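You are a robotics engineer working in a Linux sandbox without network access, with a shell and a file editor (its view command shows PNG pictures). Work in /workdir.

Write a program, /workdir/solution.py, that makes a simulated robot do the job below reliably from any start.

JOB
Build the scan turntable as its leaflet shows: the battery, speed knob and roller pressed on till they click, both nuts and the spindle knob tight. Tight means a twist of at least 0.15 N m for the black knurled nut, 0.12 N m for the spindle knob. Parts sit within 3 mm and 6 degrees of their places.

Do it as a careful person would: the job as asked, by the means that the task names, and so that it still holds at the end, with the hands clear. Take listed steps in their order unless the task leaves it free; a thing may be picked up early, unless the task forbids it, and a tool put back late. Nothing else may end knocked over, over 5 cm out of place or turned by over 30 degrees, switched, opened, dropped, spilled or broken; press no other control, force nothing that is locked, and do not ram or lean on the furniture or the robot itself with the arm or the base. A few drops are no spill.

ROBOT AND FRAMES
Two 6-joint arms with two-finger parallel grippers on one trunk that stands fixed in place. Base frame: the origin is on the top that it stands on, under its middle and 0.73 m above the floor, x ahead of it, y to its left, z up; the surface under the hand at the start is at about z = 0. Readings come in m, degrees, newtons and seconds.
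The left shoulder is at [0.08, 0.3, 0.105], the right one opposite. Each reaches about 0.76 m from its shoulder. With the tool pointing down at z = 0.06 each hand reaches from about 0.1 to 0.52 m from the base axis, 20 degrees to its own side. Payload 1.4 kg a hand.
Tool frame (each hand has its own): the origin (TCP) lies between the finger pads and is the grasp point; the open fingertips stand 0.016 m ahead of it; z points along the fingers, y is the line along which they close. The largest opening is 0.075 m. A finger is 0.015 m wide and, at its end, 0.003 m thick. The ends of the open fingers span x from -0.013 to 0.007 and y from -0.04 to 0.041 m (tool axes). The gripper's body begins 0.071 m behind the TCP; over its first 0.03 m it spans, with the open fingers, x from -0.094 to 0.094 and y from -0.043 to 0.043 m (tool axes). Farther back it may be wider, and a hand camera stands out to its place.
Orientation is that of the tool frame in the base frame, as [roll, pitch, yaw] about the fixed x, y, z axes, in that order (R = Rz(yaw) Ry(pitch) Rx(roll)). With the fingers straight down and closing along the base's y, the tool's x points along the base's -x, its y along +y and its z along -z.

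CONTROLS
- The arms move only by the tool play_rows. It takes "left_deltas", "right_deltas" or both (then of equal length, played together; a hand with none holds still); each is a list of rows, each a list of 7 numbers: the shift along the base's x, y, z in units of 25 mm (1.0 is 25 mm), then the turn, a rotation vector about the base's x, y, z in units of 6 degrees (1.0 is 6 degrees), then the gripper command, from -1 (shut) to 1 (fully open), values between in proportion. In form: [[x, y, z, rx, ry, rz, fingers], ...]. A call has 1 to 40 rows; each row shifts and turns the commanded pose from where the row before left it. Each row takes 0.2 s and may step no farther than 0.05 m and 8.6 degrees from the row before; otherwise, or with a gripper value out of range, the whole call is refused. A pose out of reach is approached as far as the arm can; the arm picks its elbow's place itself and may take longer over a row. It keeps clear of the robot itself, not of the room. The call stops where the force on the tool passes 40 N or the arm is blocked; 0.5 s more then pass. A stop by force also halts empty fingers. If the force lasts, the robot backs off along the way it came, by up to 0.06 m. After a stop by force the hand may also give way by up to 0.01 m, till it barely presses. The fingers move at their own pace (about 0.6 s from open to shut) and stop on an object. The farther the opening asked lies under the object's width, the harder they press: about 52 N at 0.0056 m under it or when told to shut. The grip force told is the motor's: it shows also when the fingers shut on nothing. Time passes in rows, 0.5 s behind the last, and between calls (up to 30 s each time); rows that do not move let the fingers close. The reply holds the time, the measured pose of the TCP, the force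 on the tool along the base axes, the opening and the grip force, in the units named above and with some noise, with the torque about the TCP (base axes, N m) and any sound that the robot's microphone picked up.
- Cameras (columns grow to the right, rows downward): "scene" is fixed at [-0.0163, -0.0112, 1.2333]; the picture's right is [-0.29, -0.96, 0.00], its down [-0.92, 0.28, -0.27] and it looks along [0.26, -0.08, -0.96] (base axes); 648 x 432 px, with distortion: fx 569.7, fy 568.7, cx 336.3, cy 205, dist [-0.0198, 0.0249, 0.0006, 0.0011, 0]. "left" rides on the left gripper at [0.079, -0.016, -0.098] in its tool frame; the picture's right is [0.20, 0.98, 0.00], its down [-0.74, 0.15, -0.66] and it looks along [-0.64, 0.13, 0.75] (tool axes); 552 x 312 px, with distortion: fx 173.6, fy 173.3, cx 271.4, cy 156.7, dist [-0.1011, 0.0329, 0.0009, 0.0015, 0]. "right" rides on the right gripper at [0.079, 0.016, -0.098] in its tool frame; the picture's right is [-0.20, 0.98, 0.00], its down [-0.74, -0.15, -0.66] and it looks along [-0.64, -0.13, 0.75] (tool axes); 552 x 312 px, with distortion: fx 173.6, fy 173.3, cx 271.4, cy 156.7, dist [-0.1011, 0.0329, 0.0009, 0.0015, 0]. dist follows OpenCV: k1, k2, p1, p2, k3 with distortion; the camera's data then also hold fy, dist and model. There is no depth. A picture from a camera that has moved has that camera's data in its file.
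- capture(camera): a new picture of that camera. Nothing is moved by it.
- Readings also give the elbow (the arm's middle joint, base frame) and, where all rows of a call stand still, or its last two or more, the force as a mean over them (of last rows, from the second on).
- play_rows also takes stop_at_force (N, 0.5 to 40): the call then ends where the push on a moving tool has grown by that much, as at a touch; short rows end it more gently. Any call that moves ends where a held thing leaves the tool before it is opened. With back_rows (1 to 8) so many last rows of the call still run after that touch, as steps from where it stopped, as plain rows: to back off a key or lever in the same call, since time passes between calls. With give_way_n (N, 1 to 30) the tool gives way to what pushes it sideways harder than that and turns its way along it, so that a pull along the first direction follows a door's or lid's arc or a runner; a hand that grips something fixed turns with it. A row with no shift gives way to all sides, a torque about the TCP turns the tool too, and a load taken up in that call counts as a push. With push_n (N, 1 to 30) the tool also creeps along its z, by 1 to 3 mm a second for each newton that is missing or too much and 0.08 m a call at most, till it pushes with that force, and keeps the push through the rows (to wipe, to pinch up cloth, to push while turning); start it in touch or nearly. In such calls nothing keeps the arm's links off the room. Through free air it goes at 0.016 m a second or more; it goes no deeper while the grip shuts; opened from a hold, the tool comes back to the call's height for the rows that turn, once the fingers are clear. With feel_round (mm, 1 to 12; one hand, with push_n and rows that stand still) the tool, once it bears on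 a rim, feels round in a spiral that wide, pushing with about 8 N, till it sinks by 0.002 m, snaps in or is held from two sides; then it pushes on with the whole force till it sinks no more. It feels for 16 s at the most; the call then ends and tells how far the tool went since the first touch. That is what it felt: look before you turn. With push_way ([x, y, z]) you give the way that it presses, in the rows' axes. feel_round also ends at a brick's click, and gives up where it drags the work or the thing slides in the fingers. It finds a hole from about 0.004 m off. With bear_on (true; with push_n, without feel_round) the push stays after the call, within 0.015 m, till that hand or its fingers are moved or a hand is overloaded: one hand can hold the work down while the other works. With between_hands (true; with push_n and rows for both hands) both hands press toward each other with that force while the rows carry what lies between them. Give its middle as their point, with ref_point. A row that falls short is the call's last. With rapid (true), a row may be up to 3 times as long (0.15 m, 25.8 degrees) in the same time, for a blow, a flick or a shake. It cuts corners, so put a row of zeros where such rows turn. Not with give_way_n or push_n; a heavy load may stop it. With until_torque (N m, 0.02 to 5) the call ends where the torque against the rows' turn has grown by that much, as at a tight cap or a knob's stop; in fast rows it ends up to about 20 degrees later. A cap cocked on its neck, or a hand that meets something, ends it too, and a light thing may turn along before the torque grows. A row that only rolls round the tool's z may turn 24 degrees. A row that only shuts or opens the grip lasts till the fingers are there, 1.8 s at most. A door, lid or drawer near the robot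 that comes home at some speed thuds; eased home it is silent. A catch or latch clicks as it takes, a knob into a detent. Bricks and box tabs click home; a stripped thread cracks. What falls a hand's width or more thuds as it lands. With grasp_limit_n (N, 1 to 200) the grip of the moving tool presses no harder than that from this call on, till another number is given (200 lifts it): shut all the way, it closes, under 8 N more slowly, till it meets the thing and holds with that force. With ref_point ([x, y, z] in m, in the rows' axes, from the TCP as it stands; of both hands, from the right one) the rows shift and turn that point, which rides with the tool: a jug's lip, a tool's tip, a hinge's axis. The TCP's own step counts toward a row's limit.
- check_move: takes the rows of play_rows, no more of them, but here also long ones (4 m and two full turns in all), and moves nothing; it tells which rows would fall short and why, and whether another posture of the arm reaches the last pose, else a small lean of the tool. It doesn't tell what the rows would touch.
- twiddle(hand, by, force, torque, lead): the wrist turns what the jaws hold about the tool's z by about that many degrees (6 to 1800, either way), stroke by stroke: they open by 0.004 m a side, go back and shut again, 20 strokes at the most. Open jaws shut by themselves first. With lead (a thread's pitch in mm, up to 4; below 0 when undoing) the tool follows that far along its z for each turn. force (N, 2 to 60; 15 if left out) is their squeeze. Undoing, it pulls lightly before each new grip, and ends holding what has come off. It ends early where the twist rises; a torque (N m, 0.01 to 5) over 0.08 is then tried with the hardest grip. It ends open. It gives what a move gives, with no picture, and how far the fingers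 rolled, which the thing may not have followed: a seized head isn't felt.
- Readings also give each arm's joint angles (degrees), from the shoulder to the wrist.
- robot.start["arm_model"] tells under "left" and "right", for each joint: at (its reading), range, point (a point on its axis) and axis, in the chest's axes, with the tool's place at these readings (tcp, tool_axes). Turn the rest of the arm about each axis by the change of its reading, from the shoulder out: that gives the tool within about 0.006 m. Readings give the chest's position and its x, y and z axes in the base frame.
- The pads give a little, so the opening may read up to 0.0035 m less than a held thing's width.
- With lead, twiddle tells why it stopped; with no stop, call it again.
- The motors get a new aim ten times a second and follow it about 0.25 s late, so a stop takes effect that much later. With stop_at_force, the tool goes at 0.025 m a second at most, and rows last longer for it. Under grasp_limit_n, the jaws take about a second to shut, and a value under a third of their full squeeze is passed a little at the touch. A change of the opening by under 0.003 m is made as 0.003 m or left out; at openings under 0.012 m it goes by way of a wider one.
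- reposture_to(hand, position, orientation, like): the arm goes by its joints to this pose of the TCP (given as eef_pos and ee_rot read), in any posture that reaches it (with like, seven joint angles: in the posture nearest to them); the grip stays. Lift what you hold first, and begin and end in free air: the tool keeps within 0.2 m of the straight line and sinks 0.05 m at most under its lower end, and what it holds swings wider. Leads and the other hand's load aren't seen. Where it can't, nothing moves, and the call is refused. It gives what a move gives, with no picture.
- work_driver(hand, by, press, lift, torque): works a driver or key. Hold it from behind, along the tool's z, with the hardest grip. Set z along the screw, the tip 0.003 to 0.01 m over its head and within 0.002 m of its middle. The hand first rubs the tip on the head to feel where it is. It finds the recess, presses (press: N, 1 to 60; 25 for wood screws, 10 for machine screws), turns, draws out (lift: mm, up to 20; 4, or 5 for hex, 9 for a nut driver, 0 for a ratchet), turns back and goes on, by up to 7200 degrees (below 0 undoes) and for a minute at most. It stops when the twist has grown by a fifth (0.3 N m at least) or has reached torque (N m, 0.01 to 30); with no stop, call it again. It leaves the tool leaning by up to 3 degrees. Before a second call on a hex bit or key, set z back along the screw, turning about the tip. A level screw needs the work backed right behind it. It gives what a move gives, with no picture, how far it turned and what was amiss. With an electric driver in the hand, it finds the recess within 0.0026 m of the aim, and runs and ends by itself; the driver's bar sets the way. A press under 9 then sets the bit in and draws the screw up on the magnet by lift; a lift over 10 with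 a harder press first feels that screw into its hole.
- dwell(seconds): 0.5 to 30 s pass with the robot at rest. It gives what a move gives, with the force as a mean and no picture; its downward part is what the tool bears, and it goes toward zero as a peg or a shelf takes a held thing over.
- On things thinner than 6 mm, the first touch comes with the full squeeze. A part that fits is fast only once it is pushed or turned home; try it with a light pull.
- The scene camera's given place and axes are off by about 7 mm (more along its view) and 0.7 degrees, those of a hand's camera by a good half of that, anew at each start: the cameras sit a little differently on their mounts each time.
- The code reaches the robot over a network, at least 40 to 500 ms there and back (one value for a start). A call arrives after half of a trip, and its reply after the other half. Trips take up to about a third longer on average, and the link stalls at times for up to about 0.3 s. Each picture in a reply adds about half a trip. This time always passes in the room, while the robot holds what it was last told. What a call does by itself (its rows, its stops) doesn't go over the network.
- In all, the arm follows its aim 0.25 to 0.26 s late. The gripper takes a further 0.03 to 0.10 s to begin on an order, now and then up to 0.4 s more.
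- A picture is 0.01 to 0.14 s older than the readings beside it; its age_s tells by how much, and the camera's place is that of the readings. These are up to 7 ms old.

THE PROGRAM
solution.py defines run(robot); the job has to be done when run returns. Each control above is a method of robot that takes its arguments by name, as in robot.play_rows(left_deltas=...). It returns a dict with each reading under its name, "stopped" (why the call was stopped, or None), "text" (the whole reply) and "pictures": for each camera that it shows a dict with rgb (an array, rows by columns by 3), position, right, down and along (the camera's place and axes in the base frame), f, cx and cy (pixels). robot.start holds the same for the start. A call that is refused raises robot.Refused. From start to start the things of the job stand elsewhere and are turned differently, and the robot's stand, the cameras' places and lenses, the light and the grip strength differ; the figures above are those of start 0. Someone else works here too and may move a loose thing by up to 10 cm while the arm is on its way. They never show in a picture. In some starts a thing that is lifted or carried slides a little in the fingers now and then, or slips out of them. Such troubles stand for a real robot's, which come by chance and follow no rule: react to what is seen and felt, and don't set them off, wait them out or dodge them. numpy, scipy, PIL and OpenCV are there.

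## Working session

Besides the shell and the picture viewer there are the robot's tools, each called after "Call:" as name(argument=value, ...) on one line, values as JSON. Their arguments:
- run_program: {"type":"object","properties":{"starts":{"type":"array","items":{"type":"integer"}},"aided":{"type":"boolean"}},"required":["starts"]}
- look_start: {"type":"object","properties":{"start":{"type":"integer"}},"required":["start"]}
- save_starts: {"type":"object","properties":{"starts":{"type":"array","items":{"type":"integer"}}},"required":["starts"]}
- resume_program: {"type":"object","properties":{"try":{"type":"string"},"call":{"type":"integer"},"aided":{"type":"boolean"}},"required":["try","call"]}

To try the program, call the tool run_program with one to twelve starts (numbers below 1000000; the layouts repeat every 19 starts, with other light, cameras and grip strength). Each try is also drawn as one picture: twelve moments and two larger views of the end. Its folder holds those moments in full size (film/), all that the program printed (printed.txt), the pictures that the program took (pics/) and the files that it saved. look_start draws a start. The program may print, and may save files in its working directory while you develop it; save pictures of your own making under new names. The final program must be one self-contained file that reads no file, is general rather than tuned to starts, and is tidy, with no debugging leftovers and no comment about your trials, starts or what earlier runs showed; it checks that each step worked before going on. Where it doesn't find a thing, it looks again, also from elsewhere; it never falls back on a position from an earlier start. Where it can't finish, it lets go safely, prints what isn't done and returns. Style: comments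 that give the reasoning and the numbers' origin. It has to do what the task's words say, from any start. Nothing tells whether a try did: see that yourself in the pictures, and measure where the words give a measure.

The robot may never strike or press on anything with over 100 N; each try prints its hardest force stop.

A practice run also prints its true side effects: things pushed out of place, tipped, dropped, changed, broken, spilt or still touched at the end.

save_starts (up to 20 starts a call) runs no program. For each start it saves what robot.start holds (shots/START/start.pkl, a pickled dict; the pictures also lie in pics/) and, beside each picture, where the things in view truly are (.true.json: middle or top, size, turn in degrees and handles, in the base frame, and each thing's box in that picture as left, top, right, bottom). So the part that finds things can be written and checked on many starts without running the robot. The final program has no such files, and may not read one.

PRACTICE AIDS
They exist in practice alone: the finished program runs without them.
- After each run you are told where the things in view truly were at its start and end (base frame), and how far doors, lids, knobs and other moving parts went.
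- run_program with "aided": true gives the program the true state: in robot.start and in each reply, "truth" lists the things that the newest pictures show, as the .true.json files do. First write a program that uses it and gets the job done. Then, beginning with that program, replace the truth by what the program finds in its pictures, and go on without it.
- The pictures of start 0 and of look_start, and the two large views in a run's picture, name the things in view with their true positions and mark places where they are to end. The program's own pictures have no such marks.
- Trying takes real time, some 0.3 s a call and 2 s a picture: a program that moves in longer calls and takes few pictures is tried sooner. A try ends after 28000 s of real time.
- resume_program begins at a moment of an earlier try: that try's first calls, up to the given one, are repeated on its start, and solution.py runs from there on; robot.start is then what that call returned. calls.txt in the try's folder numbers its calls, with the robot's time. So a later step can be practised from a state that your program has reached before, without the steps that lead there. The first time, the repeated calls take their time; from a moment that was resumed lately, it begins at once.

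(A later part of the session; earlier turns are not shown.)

```bash
cd /workdir/dev; cat src/f_arm* src/c_kit*
```

```text
# ---------------------------------------------------------------------------
# Driving an arm.
# ---------------------------------------------------------------------------

WIDEST = 0.075
# Friction keeps each joint this far behind its command (measured by reversing small steps).
SLACK = np.radians([0.25, 0.6, 0.5, 0.55, 0.43, 0.38])
# N m per radian that a joint is held off its command (from the readings while pressing on the base).
STIFFNESS = np.array([80, 80, 80, 10, 10, 10])
# Swung outward and raised, an arm is out of the other's way and of the scene camera's view.
PARKED = np.radians([-70, -10, 75, 80, 90, 0])
LINK_RADIUS = 0.04
STRAIGHT = 28 * DEG  # With the elbow bent less than this, small steps of the tool are big ones of the joints.


class Arm:
    """Joint angles are those that the motors read.  `motors` turns them into the poses in which the
    robot reads and is commanded, `link` into true poses, as calibration has found them."""

    def __init__(self, robot, side):
        self.robot, self.side = robot, side
        self.link = self.motors = Linkage(robot.start['arm_model'][side], np.array(robot.start['chest position']))
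        self.sounds = ''         # All that has been heard since this was last emptied.
        self.read(robot.start)
        self.mount = self.told_mount = inverse(self.tool) @ View(robot.start['pictures'][side]).told
        self.aim = self.joints   # The command, which the rows only ever shift.
        self.goal = self.joints  # What the joints should read by now.
        self.lag = np.zeros(6)   # The way in which each joint last moved.
        self.bias = np.zeros(6)  # What it takes beyond the slack to bring the joints to their goal.
        self.span = WIDEST       # The opening that is asked for.

    def read(self, reply):
        value = lambda name: np.array(reply[f'{self.side}_{name}'], float)
        self.joints = np.radians(value('joint angles'))[JOINTS]
        self.sharpen(pose(value('eef_pos'), Rotation.from_euler('xyz', value('ee_rot'), degrees=True).as_matrix()))
        self.force, self.torque, self.opening = value('wrist_force'), value('ft_torque'), float(value('opening'))
        self.sounds += str(reply.get('heard') or '')

    def sharpen(self, told):
        """The joint angles are rounded more coarsely than the tool's pose."""
        finer = self.motors.inverse(told)
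        if np.all(np.abs(finer - self.joints) < 2 * DEG):
            self.joints = finer

    @property
    def tool(self):
        return self.link.forward(self.joints)

    @property
    def sent(self):
        """Where the tool was last sent."""
        return self.link.forward(self.goal)

    @property
    def held_up(self):
        """How far the tool stands above where it was sent: a measure of how hard it presses."""
        return self.tool[2, 3] - self.sent[2, 3]

    def pieces(self, with_hand):
        """Convex pieces that cover the arm, with the plate that it stands on."""
        tool, points, _ = self.link.frames(self.joints)
        foot, ball = points[0] * [1, 1, 0], Ball(1.4 * LINK_RADIUS / MM, 0, 'dark').surface(0.02)
        ends = [*points[1:5 if with_hand else 4]]
        links = [np.vstack([a + ball, b + ball]) for a, b in zip(ends, ends[1:])]
        hand = [carry(tool, piece) for piece in hand_pieces(self.opening)]
        return [foot + block((-40, 40), (-104, 104), (0, 4))] + links + hand * with_hand

    def reaches(self, joints, margin=3 * DEG):
        return self.link.room(joints) > margin

    def rows(self, aims, pace, span):
        """Rows that command these motor angles in turn, `pace` times as long as they may be.  A fast
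        move ends softly, or the arm would still swing when the next picture is taken."""
        course = [self.aim]
        for aim in aims:
            ends = self.motors.forward(np.linspace(course[-1], aim, 9))
            steps = 8 * gap(ends[1:], ends[:-1])
            count = max(length(steps[:, :3]).max() / 0.046, length(steps[:, 3:]).max() / (8.2 * DEG),
                        np.abs(aim - course[-1]).max() / (9 * DEG)) / pace
            course += list(np.linspace(course[-1], aim, max(1, int(np.ceil(count))) + 1)[1:])
        while np.abs(course[-1] - course[-2])[:4].max() > 2 * DEG:
            course.insert(-1, (course[-2] + course[-1]) / 2)
        poses = self.motors.forward(np.array(course))
        steps = gap(poses[1:], poses[:-1]) / np.repeat([0.025, 6 * DEG], 3)
        return np.c_[steps, np.full(len(steps), 2 * span / WIDEST - 1)].tolist()

    def admits(self, tool, span):
        """Asks the robot whether it would let the hand come to this pose, or finds it too near its body."""
        joints = self.link.inverse(tool)
        rows = self.rows([self.lifted(joints, 0.12), joints], 2, min(span, WIDEST))
        return 'fall short' not in self.robot.check_move(**{f'{self.side}_deltas': rows[:40]})['text']

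    def drive(self, aims, pace, **options):
        """Gives why the robot stopped short of the last of these motor angles, or None."""
        rows = self.rows(aims, pace, self.span)
        for first in range(0, len(rows), 40):
            reply = self.robot.play_rows(**{f'{self.side}_deltas': rows[first:first + 40]}, **options)
            self.read(reply)
            if reply['stopped'] or 'out of reach' in reply['text']:
                # The robot then takes its command back to where the arm stands.
                self.aim = self.goal = self.joints
                self.lag = np.zeros(6)
                return reply['stopped'] or 'out of reach'
        self.aim = aims[-1]
        return None

    def attempt(self, path, pace=0.3, **options):
        """Moves through these joint angles, commanding each joint ahead by its slack.  Gives why
        the robot stopped short, or None."""
        path, aims = np.atleast_2d(path), []
        if not np.all(self.reaches(path, -3 * DEG)):
            raise Setback(f'the {self.side} arm cannot reach there')
        for goal in path:
            self.lag = np.where(np.abs(goal - self.goal) > 0.06 * DEG, np.sign(goal - self.goal), self.lag)
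            self.goal = goal
            aims.append(goal + self.bias + SLACK * self.lag)
        return self.drive(aims, pace, **options)

    def follow(self, path, pace=0.3):
        stop = self.attempt(path, pace)
        if stop:
            raise Setback(stop)

    def slide(self, *tools, step=8 * MM, pace=0.3):
        """Moves the tool in straight lines through these poses, by at most `step` a row."""
        way = [self.sent]
        for tool in tools:
            run = gap(tool, way[-1])
            count = 1 + int(max(length(run[:3]), 0.1 * length(run[3:])) / step)
            way += list(nudged(way[-1], np.linspace(0, 1, count + 1)[1:, None] * run))
        self.follow(self.link.inverse(np.array(way[1:])), pace)

    def rise(self, height):
        """Goes straight up from where the tool stands, as far as the arm reaches."""
        path = self.link.inverse(raised(self.tool, np.linspace(0, height, 2 + int(height / (8 * MM)))))
        path = path[np.logical_and.accumulate(self.reaches(path, 0))]
        if len(path):
            self.follow(path)

    def push(self, point, force):
        """Presses straight down on a point that the tool bears on.  A command straight below it would
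        also push sideways, as the wrist is so much softer than the arm."""
        goal = self.joints - force * self.link.jacobian(self.joints, point[None])[2] / STIFFNESS
        goal = np.clip(goal, self.link.low + 2 * DEG, self.link.high - 2 * DEG)
        self.follow([goal] * 3, 0.2)

    def softness(self, point):
        """How far below a point that the tool sticks on the command must lie, for each newton."""
        rates = self.link.jacobian(self.joints, point[None])[:3]
        return 1 / np.linalg.inv(rates / STIFFNESS @ rates.T)[2, 2]

    def relax(self):
        """Takes the pressure off what the tool bears on."""
        self.goal, self.lag = self.joints, np.zeros(6)
        self.follow(self.goal)

    def set_fingers(self, span):
        self.span = float(np.clip(span, 0, WIDEST))
        self.follow(self.goal)

    def learn(self):
        """In free air, takes what the joints lack of their goal into the bias.  Each move scatters by
        0.2 degrees in every joint, so misses of that size count only half; friction explains 1.6 at most."""
        miss = self.goal - self.joints
        self.bias = np.clip(self.bias + miss - 0.5 * np.clip(miss, -0.4 * DEG, 0.4 * DEG), -1.6 * DEG, 1.6 * DEG)

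    def settle(self, point, within):
        """Corrects the command until a point of the tool (in its frame) is where it was sent."""
        for _ in range(4):
            miss = gap(self.sent @ pose(point), self.tool @ pose(point))
            if length(miss[:2]) < within and abs(miss[2]) < within + MM and length(miss[3:]) < 1.2 * DEG:
                break
            self.learn()
            lack = self.goal - self.joints
            self.lag = np.where(np.abs(lack) > 0.12 * DEG, np.sign(lack), 0.5 * self.lag)
            self.follow(self.goal)

    def look(self):
        """A picture from the hand, with the fingers masked."""
        for _ in range(3):  # A picture is older than its readings, so the arm must have come to rest.
            before, view = self.tool, View(self.robot.capture(camera=self.side)['pictures'][self.side])
            self.sharpen(view.told @ inverse(self.told_mount))
            if length(gap(self.tool, before)[:3]) < 2 * MM:
                break
        view.arm, view.joints, view.pose = self, self.joints, self.tool @ self.mount
        for piece in hand_pieces(self.opening):
            view.blank(carry(self.tool, piece), 3)
        return view

    def clearances(self, terrain, joints, opening, load=np.zeros((0, 3))):
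        """For each of a stack of postures, the room around each of the balls that fill the hand
        (its tips first) and the arm's links, and around the points of a load."""
        tool, points, _ = self.link.frames(joints)
        hand = np.vstack([finger_balls(opening), body_balls(self.mount[:3, 3]), np.c_[load, np.zeros(len(load))]])
        middles = carry(tool, hand[:, :3])
        # The robot halts a hand 30 to 70 mm from the middle of its own upper arm, so room there counts half.
        own = (np.minimum(from_line(middles, points[..., 1, :], points[..., 2, :]),
                          from_line(middles, points[..., 1, :], points[..., 0, :] * [1, 1, 0])) - hand[:, 3] - 0.025) / 2
        shares = [(1, 0.7)] + [(2, share) for share in np.linspace(0, 1, 6)] + [(3, 1)]
        links = np.stack([points[..., i, :] * (1 - s) + points[..., i + 1, :] * s for i, s in shares], -2)
        return np.concatenate([np.minimum(terrain.distance(middles) - hand[:, 3], own),
                               terrain.distance(links) - LINK_RADIUS], -1)

    def lifted(self, joints, height):
        """The posture with the TCP straight above at this height; the tool leans outward if it has to."""
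        tool = self.link.forward(joints)
        if tool[2, 3] >= height:
            return joints
        outward = -self.link.frames(joints)[2][1]
        tools = pose([*tool[:2, 3], height], turn(np.radians(np.arange(0, 76, 3))[:, None] * outward) @ tool[:3, :3])
        options = self.link.inverse(tools)
        options = options[self.reaches(options, 1 * DEG) & (options[:, 2] > STRAIGHT)]
        return options[0] if len(options) else joints

    def route(self, terrain, goal, load=np.zeros((0, 3)), floor=0.0, margin=0.018):
        """Joint angles of a clear way to a goal: up to `floor` at least, across and down, as low as will
        do.  Near its ends a way may be as tight as they are.  Gives the way and how much room it lacks."""
        best = None
        for height in np.r_[floor, np.arange(max(floor, 0.03) + 0.02, 0.28, 0.03)]:
            sides = []
            for end in self.goal, goal:
                low = self.link.forward(end)[2, 3]
                sides.append([end] + [self.lifted(end, z) for z in np.arange(height, low + 0.005, -0.03)[::-1]])
            way = np.array(sides[0] + sides[1][::-1])
            fine = np.vstack([np.linspace(a, b, 2 + int(np.abs(b - a).max() / (1.5 * DEG))) for a, b in zip(way, way[1:])])
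            clear = self.clearances(terrain, fine, self.span or self.opening, load)
            points = self.link.forward(fine)[:, :3, 3]
            needed = np.min([clear[i] - 2 * MM + 0.2 * length(points - points[i])[:, None] for i in (0, -1)], 0)
            lack = (np.minimum(needed, margin) - clear).max()
            if best is None or lack < best[1] - MM:
                best = way[1:], lack
            if lack <= 2 * MM:
                break
        return best

    def vantages(self, terrain, target, distances, margin, slants=(20,)):
        """Clear postures in which the camera sees a point from these distances, `slants` degrees off
        the tool's z (at 39 the fingers are in the way).  Gives them and the cameras' poses."""
        grid = np.meshgrid(np.arange(0, 360, 15), np.arange(-20, 61, 10), (-20, 0, 20), slants, distances)
        yaw, tilt, bank, slant, distance = (axis.ravel() for axis in grid)
        rotation = about(2, yaw * DEG) @ about(1, -tilt * DEG) @ about(0, bank * DEG) @ TOOL_DOWN
        sight = distance[:, None] * np.c_[-np.sin(slant * DEG), 0 * slant, np.cos(slant * DEG)] + self.mount[:3, 3]
        joints = self.link.inverse(pose(target - (rotation @ sight[..., None])[..., 0], rotation))
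        joints = joints[self.reaches(joints, 6 * DEG)]
        if len(joints):
            joints = joints[self.clearances(terrain, joints, WIDEST).min(1) > margin]
        return joints, self.link.forward(joints) @ self.mount if len(joints) else np.zeros((0, 4, 4))


# ---------------------------------------------------------------------------
# The kit.  Sizes were measured by fitting these shapes to close pictures from all sides.
# ---------------------------------------------------------------------------

def thirds(radius, middle=0.0):
    return [(middle + radius * np.cos(a), radius * np.sin(a)) for a in np.radians([0, 120, 240])]


# Places on the base plate, whose x runs from the battery's end to the turntable's (mm).
FRAME, PINS, MOTOR_RING, AXLE, SPINDLE = (-88.6, 38), (-88.8, -34.5), (-29.6, 0), (1.2, 0), (52, 0)
STUDS = [(-29.6, -43.1), (-29.6, 43.1)]
POST_RINGS = thirds(48.2, SPINDLE[0])
PLATE = 13.5


def stepped_pin(at, *steps):
    """A pin on the plate, from the radius and the top of each of its steps."""
    lows = [PLATE] + [top for _, top in steps]
    return [Cylinder(radius, low, top, 'metal', at=at) for (radius, top), low in zip(steps, lows)]


BASE = Shape(
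    [Box((250, 140), 2.7, PLATE, 'dark', sign=1), Cylinder(17.3, PLATE, 25.2, 'metal', at=MOTOR_RING, sign=-1)]
    + [Cylinder(2.2, PLATE, 21, 'yellow', at=(PINS[0] + x, PINS[1]), sign=-1) for x in (-14, 14)]
    + [Cylinder(13.3, PLATE, 25.1, 'metal', at=at, sign=-1) for at in POST_RINGS]
    + [solid for at in STUDS for solid in stepped_pin(at, (6.4, 58), (2.7, 76.8))]
    + stepped_pin(AXLE, (6.7, 43.4), (3.9, 61.3)) + stepped_pin(SPINDLE, (9.1, 43.6), (5, 87.6), (2.4, 97.2)),
    rings=[(*MOTOR_RING, 14.1, 25.2, 1)] + [(*at, 9.3, 25.1, 1) for at in POST_RINGS],
    frames=[(*FRAME, 61.2, 39.5, 18.7, -1), (*FRAME, 53.4, 31.9, 18.7, 1)], pitch=3)


class Kind(Shape):
    """A kind of part.  It is gripped `level` above its foot, across one of its `widths` (along
    its y and, if there are two, along its x), or anyhow if the grip is `round`.  Turned by
    `period` degrees it is the same."""

    def __init__(self, name, solids, level, widths, round=True, period=15, **marks):
        super().__init__(solids, **marks)
        self.name, self.level, self.period = name, level * MM, period
        self.grips = {yaw: widths[0] * MM for yaw in range(0, 360, 15)} if round else {
            yaw + half: width * MM for yaw, width in zip((0, 90), widths) for half in (0, 180) if width}
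        # The turns in which it is looked for; a long thing takes finer ones.
        self.upright = standing(0, 0, np.arange(0, period, 15 if self.radius > 0.04 else 30) * DEG)


CONTROLLER = Kind('speed controller', [Box((45.7, 35.6), 0.6, 17.5, 'blue'), Cylinder(5.7, 17.5, 20.4, 'metal'),
                                       Cylinder(2.8, 20.4, 30.3, 'metal')], 11, (36, 46), round=False, period=180)
BATTERY = Kind('battery', [Box((52, 29.8), 0.4, 19.3, 'green')], 14, (30, 52), round=False, period=180,
               patches=[Box((42, 15), 19.3, 19.3, 'print')])
MOTOR = Kind('motor', [Cylinder(13.1, 0, 11, 'mirror'), Cylinder(13.2, 11, 23.5, 'copper'),
                       Cylinder(13.1, 23.5, 27.5, 'metal'), Cylinder(2.1, 27.5, 38.2, 'metal')], 21, (26,))
SPEED_KNOB = Kind('speed knob', [Cylinder(9.8, 0.5, 14.5, 'white')], 9, (20,))
ROLLER = Kind('roller', [Cylinder(8, 0.1, 12, 'orange')], 9, (16,))
IDLER = Kind('idler', [Cylinder(22.2, 0.8, 11.8, 'black')], 9, (44,),
             rings=[(0, 0, 17.3, 11.8, -1), (0, 0, 5, 11.8, 1)], patches=[Cylinder(17.3, 11.8, 11.8, 'yellow')])
DRUM = Kind('drum', [Cylinder(28.2, 1, 12.1, 'white'), Cylinder(16.1, 12.1, 22.1, 'white')], 20.5, (32,),
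            rings=[(0, 0, 5.6, 22.1, 1)])
POST = Kind('ball post', [Cylinder(9, 0, 44.2, 'dark'), Ball(5.6, 46.5, 'chrome')], 33, (18,))
BRIDGE = Kind('bridge', [Box((25.8, 110.3), 0, 10.1, 'red')], 8.5, (0, 26), round=False, period=180,
              rings=[(0, y, 4.1, 10.1, 1) for _, y in STUDS])
NUT = Kind('nut', [Cylinder(7, 0, 4, 'black'), Cylinder(10.9, 4, 15.8, 'black')], 10.5, (22,), rings=[(0, 0, 3.1, 15.8, 1)])
BOSSES = thirds(48)
PLATTER = Kind('platter', [Cylinder(64, 0.5, 6, 'grey'), Cylinder(15, 6, 22, 'grey')]
               + [Cylinder(7.6, 6, 15.3, 'grey', at=at) for at in BOSSES], 16, (30,), period=120,
               rings=[(0, 0, 5.6, 22, 1)] + [(*at, 4.3, 15.3, 1) for at in BOSSES])
SPINDLE_KNOB = Kind('spindle knob', [Cylinder(15.8, 0.5, 13.5, 'mirror'), Cylinder(15.6, 13.5, 15.5, 'metal')], 10, (32,))
PEG = Kind('marker peg', [Cylinder(3.8, 0, 10, 'blue'), Cylinder(6.4, 10, 30.5, 'blue'), Ball(8, 36.7, 'white')], 27, (16,))


class Step:
    """A part and its place, `at` (mm) on the base or on the part that is its `host`.  Heights are
    of the part's foot above the table: it meets the pin or the hole's mouth at `rim` (and nothing
    above `top`), goes in from up to `play` off, and ends at `seat`."""

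    def __init__(self, kind, at, seat, rim, play, finish=None, host=None, top=None):
        self.kind, self.at, self.finish, self.host = kind, np.array(at) * MM, finish, host
        self.seat, self.rim, self.play, self.top = seat * MM, rim * MM, play * MM, (top or rim) * MM


# The leaflet's steps, in its order.
STEPS = [Step(CONTROLLER, PINS, 14, 22, 0.9), Step(BATTERY, FRAME, 14, 19, 1.3, 'click'),
         Step(MOTOR, MOTOR_RING, 14, 25.5, 1.5), Step(SPEED_KNOB, (0, 0), 35, 45, 0.9, 'click', CONTROLLER),
         Step(ROLLER, (0, 0), 44, 53, 0.9, 'click', MOTOR), Step(IDLER, AXLE, 44, 61.5, 1.1),
         Step(DRUM, SPINDLE, 44, 88, 1.3, top=97), *[Step(POST, at, 14, 25.5, 1.2) for at in POST_RINGS],
         Step(BRIDGE, MOTOR_RING, 58, 77, 1.5), *[Step(NUT, at, 68, 77, 1.5, 'screw') for at in STUDS],
         Step(PLATTER, SPINDLE, 66, 88, 1.3, top=97), Step(SPINDLE_KNOB, SPINDLE, 88, 97, 1.5, 'screw'),
         *[Step(PEG, at, 72, 81.5, 1.0, host=PLATTER) for at in BOSSES]]
KINDS = list(dict.fromkeys(step.kind for step in STEPS))
```

```bash
cd /workdir/dev; cat src/h_table* src/i_plan*
```

```text
# ---------------------------------------------------------------------------
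# What is known of the table.
# ---------------------------------------------------------------------------

MAST = Shape([Cylinder(radius, 0, top, 'dark') for radius, top in ((54, 15), (40, 70), (26, 150))], pitch=9)
LEAFLET = Shape([Box((306, 433), 0, 3, 'white', sign=-1)], pitch=6)
LEANING = pose(0 * UP, about(1, -59 * DEG)) @ pose([0.153, 0, 0])  # A leaflet, from the middle of its foot.
SMALL_PARTS = [kind for kind in KINDS if kind.radius < 0.017]  # From above they look much alike.
SURE = 1.0  # A sighting is worth more than this once a hand's camera has made out its edges.


def find_base(scan, shape):
    """The pose of the base (of this shape, with what is fitted to it), if the view shows it.  Only its
    rings and pins tell one end from the other: 0.76 or more of the edges match, against under 0.5."""
    ahead = lambda p: (p[..., 0] > 0.1) & (p[..., 0] < 0.65) & (np.abs(p[..., 1]) < 0.55)
    doubt = spread([4 * MM, 4 * MM, 8 * MM], [0.7 * DEG, 0.7 * DEG, 4 * DEG])
    fits = [search_fit(scan.view, shape, seen.pose @ standing(0, 0, half), doubt) for half in (0, np.pi)
            for seen in likeliest(scan.search(BASE, standing(0, 0, np.arange(0, 180, 10) * DEG), ahead, 128, 0.25))[:3]]
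    best = max(fits, key=lambda fit: fit.match, default=None)
    note('find_base', fits=[(f.match, f.pose) for f in fits])  # DEV
    return levelled(best.pose) if best and best.match > 0.55 else None


def find_leaflets(view, base):
    """The room that the leaflets take, in strips: ours stands behind the base, the neighbour's to its left."""
    strips, guess = [], standing(base[0, 3] + 0.14, base[1, 3])
    for doubt in spread([0.03, 0.05, MM], [0.1 * DEG, DEG, 2 * DEG]), spread([4 * MM, 0.04, MM], [0.1 * DEG, DEG, DEG]):
        fit = max((search_fit(view, LEAFLET, guess @ LEANING, doubt) for _ in range(3)), key=lambda f: f.match)
        # One that is not made out is given more room.
        place, spare = (fit.pose, 6) if fit.match > 0.5 else (guess @ LEANING, 30)
        strips += [carry(place, block((x, x + 10), (-216 - spare, 216 + spare), (-3, spare))) for x in range(-153, 153, 10)]
        guess = place @ inverse(LEANING) @ pose([0, 0.67, 0])
    return strips


def find_rack(scan, base):
    """The wooden rack's outline, as a flat piece; it is 15 mm thick."""
    rows, columns = np.nonzero(ndimage.binary_opening(length((scan.tones - TONES['wood']) * TONE_WEIGHTS) < 0.55, iterations=2))
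    points = scan.view.on_plane(np.c_[columns, rows], 15 * MM) if len(rows) else np.zeros((0, 3))
    points = points[(np.abs(points[:, 0] - 0.35) < 0.3) & (np.abs(points[:, 1] - base[1, 3]) < 0.45)]
    if len(points) < 100:
        return []
    points = points[length(points - np.median(points, 0)) < 0.11]
    corners = cv2.boxPoints(cv2.minAreaRect(points[:, :2].astype(np.float32)))
    return [np.array([[*corner, z] for corner in corners for z in (0, 15 * MM)])]


class Table:
    """The base's pose, what is fitted to it (in its frame), the loose things, and what stands fixed."""

    def __init__(self, arms):
        self.arms, self.base = arms, None
        self.fitted, self.loose = [Thing(BASE, np.eye(4))], []
        self.fixtures, self.rack, self.clutter = MAST.pieces, [], []
        self.overview = None  # The scan of the scene camera's last picture.
        self.mistakes = []    # Sightings that a closer look did not bear out.

    @property
    def build(self):
        return Thing(Assembly(self.fitted), self.base)

    def chart(self, view):
        """Finds the fixtures in a picture of the scene camera.  The wall is where the mat ends."""
        self.fixtures = MAST.pieces + find_leaflets(view, self.base)
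        scan = self.scan(view)
        wall = view.on_plane(np.argwhere(ndimage.binary_opening(scan.mat, iterations=4))[::20, ::-1])[:, 0].max()
        self.fixtures.append(block((max(wall, self.base[0, 3] + 0.25) / MM, 900), (-900, 900), (0, 600)))
        self.rack = find_rack(scan, self.base)

    def scan(self, view, with_build=False):
        """A scan in which the robot and the fixtures are left out, and mostly the build too."""
        robot = [piece for arm in self.arms for piece in arm.pieces(arm is not view.arm)]
        return Scan(view, self.fixtures + self.rack + robot + ([] if with_build else self.build.pieces))

    def terrain(self, arm, extra=()):
        """All that is in this arm's way, with the other arm as a column where it is parked.  Beyond
        our share of the table the neighbour's things are not told apart."""
        y = 300 if arm.side == 'right' else -300
        others = [block((10, 110), (y - 50, y + 50), (0, 450)), block((150, 700), (self.base[1, 3] / MM + 560, 900), (0, 90))]
        things = [piece for thing in [self.build] + self.loose for piece in thing.pieces]
        return Terrain(self.fixtures + self.rack + self.clutter + things + others + list(extra))

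    def is_ours(self, points):
        return (points[..., 0] > 0.02) & (points[..., 0] < 0.72) & (np.abs(points[..., 1] - self.base[1, 3]) < 0.56)

    def needed(self, kind):
        return sum(step.kind is kind for step in STEPS) - sum(thing.shape is kind for thing in self.fitted)

    def parts(self, kind):
        """The loose things that are taken for the parts of this kind."""
        alike = [thing for thing in self.loose if thing.shape is kind and thing.worth > 0.2]
        return sorted(alike, key=lambda thing: -thing.worth)[:self.needed(kind)]

    def foreign(self, place):
        """A malus for what lies beyond the yellow line, 0.35 m left of the base, among the neighbour's things."""
        return 2 * np.clip(place[1, 3] - self.base[1, 3] - 0.38, 0, 0.1)

    def take_in(self, scan, wanted):
        """Where `wanted` holds, forgets the things that are gone and searches by colour for the kinds
        that are not yet accounted for.  Gives the new sightings."""
        self.loose = [thing for thing in self.loose if not (wanted(thing.pose[:3, 3]) and scan.is_bare(thing))]
        kinds = [kind for kind in KINDS if sum(part.worth > SURE for part in self.parts(kind)) < self.needed(kind)]
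        new = []
        for seen in likeliest([seen for kind in kinds for seen in scan.search(kind, kind.upright, wanted)]):
            mistaken = sum(old.shape is seen.shape and overlap(old, seen) for old in self.mistakes)
            seen.worth = max(0.01, seen.quality - 0.3 * mistaken - self.foreign(seen.pose))
            rivals = [thing for thing in self.loose if overlap(thing, seen)]
            if all(thing.worth < seen.worth for thing in rivals) and not overlap(seen, Thing(BASE, self.base)):
                self.loose = [thing for thing in self.loose if thing not in rivals] + [seen]
                new.append(seen)
        return new

    def take_stock(self, view):
        """Brings all that is loose up to date from a picture of the scene camera."""
        self.overview = self.scan(view)
        self.take_in(self.overview, self.is_ours)
        self.clutter = [piece for piece in self.overview.strangers(self.loose) if self.is_ours(piece.mean(0))]
        note('stock', cam=view.pose, loose=[(t.shape, t.pose, t.worth) for t in self.loose], clutter=[c.mean(0) for c in self.clutter])  # DEV

    def identify(self, scan, thing):
        """Tells by its edges and colours in a hand's picture what a thing is, and just where.  The right
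        kind has 0.6 to 0.95 of its edges matched."""
        view, others, options = scan.view, self.around(thing), []
        if len(view.edge_marks(thing.shape, thing.pose, others)[0]) < 0.5 * len(thing.edges(view.eye)):
            return
        for kind in SMALL_PARTS if thing.shape in SMALL_PARTS else [thing.shape]:
            doubt = spread(np.array([5, 5, 1.5]) * MM, np.array([0.3, 0.3, 0.01 if kind.period == 15 else 9]) * DEG)
            fit = search_fit(view, kind, thing.pose, doubt, others)
            colour = max([-0.5] + [seen.quality for seen in scan.match(kind, fit.pose, 2)])
            options.append((fit.match + colour + 0.1 * (kind is thing.shape), kind, fit))
        score, kind, fit = max(options, key=lambda option: option[0])
        note('ident', was=thing.shape, worth=thing.worth, kind=kind, score=score, match=fit.match, pose=fit.pose, guess=thing.pose, cam=view.pose, tool=view.arm.tool, w=view.arm.opening)  # DEV
        if min(fit.match, score - 0.15) - self.foreign(fit.pose) > 0.58:
            thing.shape, thing.pose, thing.doubt = kind, fit.pose, fit.doubt
            thing.worth = SURE + fit.match - self.foreign(fit.pose)
            self.loose = [other for other in self.loose if other is thing or not overlap(other, thing)]
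            self.clutter = [piece for piece in self.clutter if length(piece.mean(0) - fit.pose[:3, 3]) > kind.radius + 0.02]
        else:
            thing.worth = 0.0
            self.mistakes.append(copy.copy(thing))

    def examine(self, view, centre):
        """Brings the things around a point up to date from a hand's picture: colours propose, edges confirm."""
        scan = self.scan(view)
        wanted = lambda points: (length(points[..., :2] - centre[:2]) < 0.12) & self.is_ours(points)
        for thing in [thing for thing in self.loose if wanted(thing.pose[:3, 3])]:
            self.identify(scan, thing)
        for thing in self.take_in(scan, wanted):
            self.identify(scan, thing)

    def hiding_places(self):
        """Where to look for a part: first at what has not been made out, then all over the table."""
        odd = [piece.mean(0) for piece in self.clutter] + [t.pose[:3, 3] for t in self.loose if t.worth < SURE]
        grid = [np.array([x, self.base[1, 3] + y, 0]) for x in (0.08, 0.22, 0.36, 0.5) for y in np.arange(-0.45, 0.5, 0.15)]
        places = []
        for place in sorted(odd, key=lambda p: self.foreign(pose(p))) + sorted(grid, key=lambda p: p[0]):
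            if all(length(place - other) > 0.06 for other in places):
                places.append(place * [1, 1, 0])
        return places

    def bare_spots(self, terrain, kind, near):
        """Spots between the robot and the leaflet where a part can stand well clear of all else, nearest first."""
        spots = [np.array([x, y, 0]) for x in np.arange(0.18, 0.47, 0.035) for y in np.arange(-0.42, 0.3, 0.035)]
        spots = [spot for spot in spots if spot[1] < self.base[1, 3] + 0.3 and terrain.is_bare(spot, kind.radius + 0.018)
                 and self.overview.is_bare(Thing(kind, pose(spot)), 0.9)]
        return sorted(spots, key=lambda spot: length(spot - near))

    def around(self, part):
        """The things that may hide some of a part."""
        return [self.build] + [other for other in self.loose if other is not part
                               and length(other.pose[:3, 3] - part.pose[:3, 3]) < other.shape.radius + 0.1]

    def host(self, step):
        return next(thing for thing in self.fitted if thing.shape is (step.host or BASE))

    def place(self, step, turn=0.0):
        """Pose of the step's part in the base's frame, once it is fitted."""
        return levelled(self.host(step).pose @ standing(*step.at, turn), step.seat)

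    def sight_base(self, view, step, part):
        """The base's pose as this view shows it, with `part` in front; brings the step's host up to date.
        This pose shares the calibration's errors with all else in the view, so they drop out."""
        build = self.build
        away = self.base[:3, 3] - view.eye
        fit = Fit(view, build.shape, self.base, spread(1.5 * MM, 0.4 * DEG, arm=away), [part])
        if fit.match < 0.6:  # The base may have been pushed.
            doubt = spread(1 * MM, 0.3 * DEG, arm=away) + spread([6 * MM, 6 * MM, 0], [0, 0, 3 * DEG])
            fit = max(fit, search_fit(view, build.shape, self.base, doubt, [part]), key=lambda f: f.match)
        note('base', cam=view.pose, tool=view.arm.tool, w=view.arm.opening, pose=fit.pose, match=fit.match, count=fit.count, fitted=[(t.shape, t.pose) for t in self.fitted], part=(part.shape, part.pose))  # DEV
        if fit.match < (0.35 if length(gap(fit.pose, self.base)[:3]) < 5 * MM else 0.65):
            raise Setback('the base is not where it was')
        self.base = levelled(fit.pose)
        if step.host:
            # A host has some play in its seat, and the platter may turn.
            host = self.host(step)
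            others = [part] + [Thing(t.shape, fit.pose @ t.pose) for t in self.fitted if t is not host]
            doubt = spread([0.4 * MM, 0.4 * MM, 0.2 * MM], [0.1 * DEG, 0.1 * DEG, (4 if step.host is PLATTER else 1) * DEG])
            seen = Fit(view, host.shape, fit.pose @ host.pose, doubt, others)
            if seen.match > 0.45:
                host.pose = levelled(inverse(fit.pose) @ seen.pose, host.pose[2, 3])
        return fit.pose


# ---------------------------------------------------------------------------
# Choosing the arm and the grip.  A grip is a yaw and a tilt of the tool in the part's frame; the
# tilt is about the line along which the fingers close, and lets the arm reach farther.
# ---------------------------------------------------------------------------

YAWS = np.arange(0, 360, 15)
TILTS = np.array([-30, -20, -10, 0, 6, 12, 18, 24, 30, 36, 45, 54])
PINCH = np.array([1, 0, 11]) * MM  # The middle of the pads' ends, 5 mm behind the fingertips.
TIP_BALLS = 40                     # So many of the hand's balls fill the fingers' ends.
SPARE = 18 * MM                    # The fingers come down this much wider open than a part is.


def grip_pose(kind, yaw, tilt):
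    rotation = about(2, yaw * DEG) @ about(1, -tilt * DEG) @ TOOL_DOWN
    return pose(kind.level * UP - rotation @ PINCH, rotation)


def headroom(kind, place):
    """The rise from a grip that brings the fingertips 12 mm above the part."""
    return carry(place, kind.hull)[:, 2].max() - carry(place, kind.level * UP[None])[0, 2] + 17 * MM


def tool_costs(arm, terrain, tools, opening, rise, leeway=0.0):
    """How awkward each pose of the tool is; infinite where it, or the pose `rise` above it, won't do.
    A pose that was chosen before is given some `leeway`, for what a closer look has shifted."""
    low, high = arm.link.inverse(tools), arm.link.inverse(raised(tools, rise))
    room = np.minimum(arm.link.room(low), arm.link.room(high))
    # With a nearly straight elbow the arm is too soft and too vague; near 140 degrees it meets itself.
    slack = 1000 * leeway * DEG
    fine = (room > 3 * DEG - slack) & (high[..., 2] > STRAIGHT - 3 * DEG - 3 * slack)
    costs = np.full(fine.shape, np.inf)
    if fine.any():
        clear = arm.clearances(terrain, low[fine], min(opening, WIDEST))
        tips, rest = clear[:, :TIP_BALLS].min(1), clear[:, TIP_BALLS:].min(1)
        lean = np.pi - lean_of(tools[fine])
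        cost = (np.exp(-tips / (3 * MM)) + 3 * np.exp(-rest / (6 * MM)) + 2 * np.exp(-room[fine] / (8 * DEG))
                + ((lean - 10 * DEG) / (22 * DEG)) ** 2 + np.exp((low[fine][:, 2] - 138 * DEG) / (5 * DEG))
                + np.exp((STRAIGHT - high[fine][:, 2]) / (10 * DEG)))
        costs[fine] = np.where((tips > -1 * MM - leeway) & (rest > 3 * MM - leeway), cost, np.inf)
    return costs


def grip_costs(arm, terrain, kind, place, rise=None, spare=SPARE):
    """Costs of all grips (by tilt and yaw) on a part at this place."""
    tools = place @ grip_pose(kind, *np.meshgrid(YAWS, TILTS))
    return tool_costs(arm, terrain, tools, max(kind.grips.values()) + spare, rise or headroom(kind, place))


def place_costs(arm, terrain, step, place):
    costs = grip_costs(arm, terrain, step.kind, place, step.top - step.seat + 10 * MM, 8 * MM)
    if step.finish == 'screw':
        # A thread takes few strokes only if the hand has room to turn both ways.
        fine = np.isfinite(costs)
        strokes = sum(np.logical_and.accumulate([np.roll(fine, way * i, 1) for i in range(1, 6)]).sum(0) for way in (-1, 1))
        costs = np.where(strokes >= 3, costs + 8 / np.maximum(strokes, 1), np.inf)
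    return costs


def carry_costs(kind, here, there):
    """Costs of taking a part between two places, by its turn on the way, the tilt and the grip's yaw."""
    allowed = np.where(np.isin(YAWS, list(kind.grips)), 0, np.inf)
    return np.array([here + allowed + np.roll(there, -i, 1) for i in range(len(YAWS))])


class Move:
    """Taking a part by a grip and turning it by `turn`: to its place, or to a `spot` on the table
    from which a better grip or the other arm can take it there."""

    def __init__(self, arm, part, costs, spot=None, extra=0.0):
        self.arm, self.part, self.spot, self.costs = arm, part, spot, costs + extra
        self.choose()

    def choose(self):
        turn_index, *self.index = np.unravel_index(np.argmin(self.costs), self.costs.shape)
        tilt, yaw = TILTS[self.index[0]], YAWS[self.index[1]]
        self.cost, self.turn = self.costs.min(), YAWS[turn_index] * DEG
        self.grip, self.width = grip_pose(self.part.shape, yaw, tilt), self.part.shape.grips.get(yaw)

    def rule_out(self, other):
        """Drops the grip of another move, which the robot won't make."""
        if self.arm is other.arm and self.part is other.part:
            self.costs[:, other.index[0], other.index[1]] = np.inf


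def plan_move(table, arms, step, variety):
    """The best next move for a step.  `variety` adds random costs, so that a retry goes another way."""
    kind, place, parts = step.kind, table.base @ table.place(step), table.parts(step.kind)
    noise = lambda: variety * RANDOM.random((len(TILTS), len(YAWS))) + variety * RANDOM.random()
    terrains = {arm: table.terrain(arm) for arm in arms}
    ends = {arm: place_costs(arm, terrains[arm], step, place) + noise() for arm in arms}
    picks = {(arm, part): grip_costs(arm, terrains[arm], kind, part.pose) + noise() for arm in arms for part in parts}
    same = np.where(YAWS % kind.period == 0, 0, np.inf)[:, None, None]
    moves = [Move(arm, part, carry_costs(kind, costs, ends[arm]) + same) for (arm, part), costs in picks.items()]
    detour = 2.5  # What setting a part down and taking it again costs by itself.
    if min(move.cost for move in moves) > 2 + detour:
        for spot in table.bare_spots(terrains[arms[0]], kind, place[:3, 3] * [0.7, 0.7, 0])[:40:2]:
            there = {arm: grip_costs(arm, terrains[arm], kind, pose(spot)) for arm in arms}
            onward = np.array([min((carry_costs(kind, np.roll(there[arm], -i, 1), ends[arm]) + same).min() for arm in arms)
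                               for i in range(len(YAWS))])
            moves += [Move(arm, part, carry_costs(kind, costs, there[arm]) + onward[:, None, None], spot, detour)
                      for (arm, part), costs in picks.items()]
    for _ in range(60):
        best = min(moves, key=lambda move: move.cost)
        if not np.isfinite(best.cost):
            break
        if best.arm.admits(best.part.pose @ best.grip, best.width + SPARE):
            return best
        for move in moves:
            move.rule_out(best)
        for move in moves:
            move.choose()
    raise Setback(f'no grip takes the {kind.name} to its place')
```

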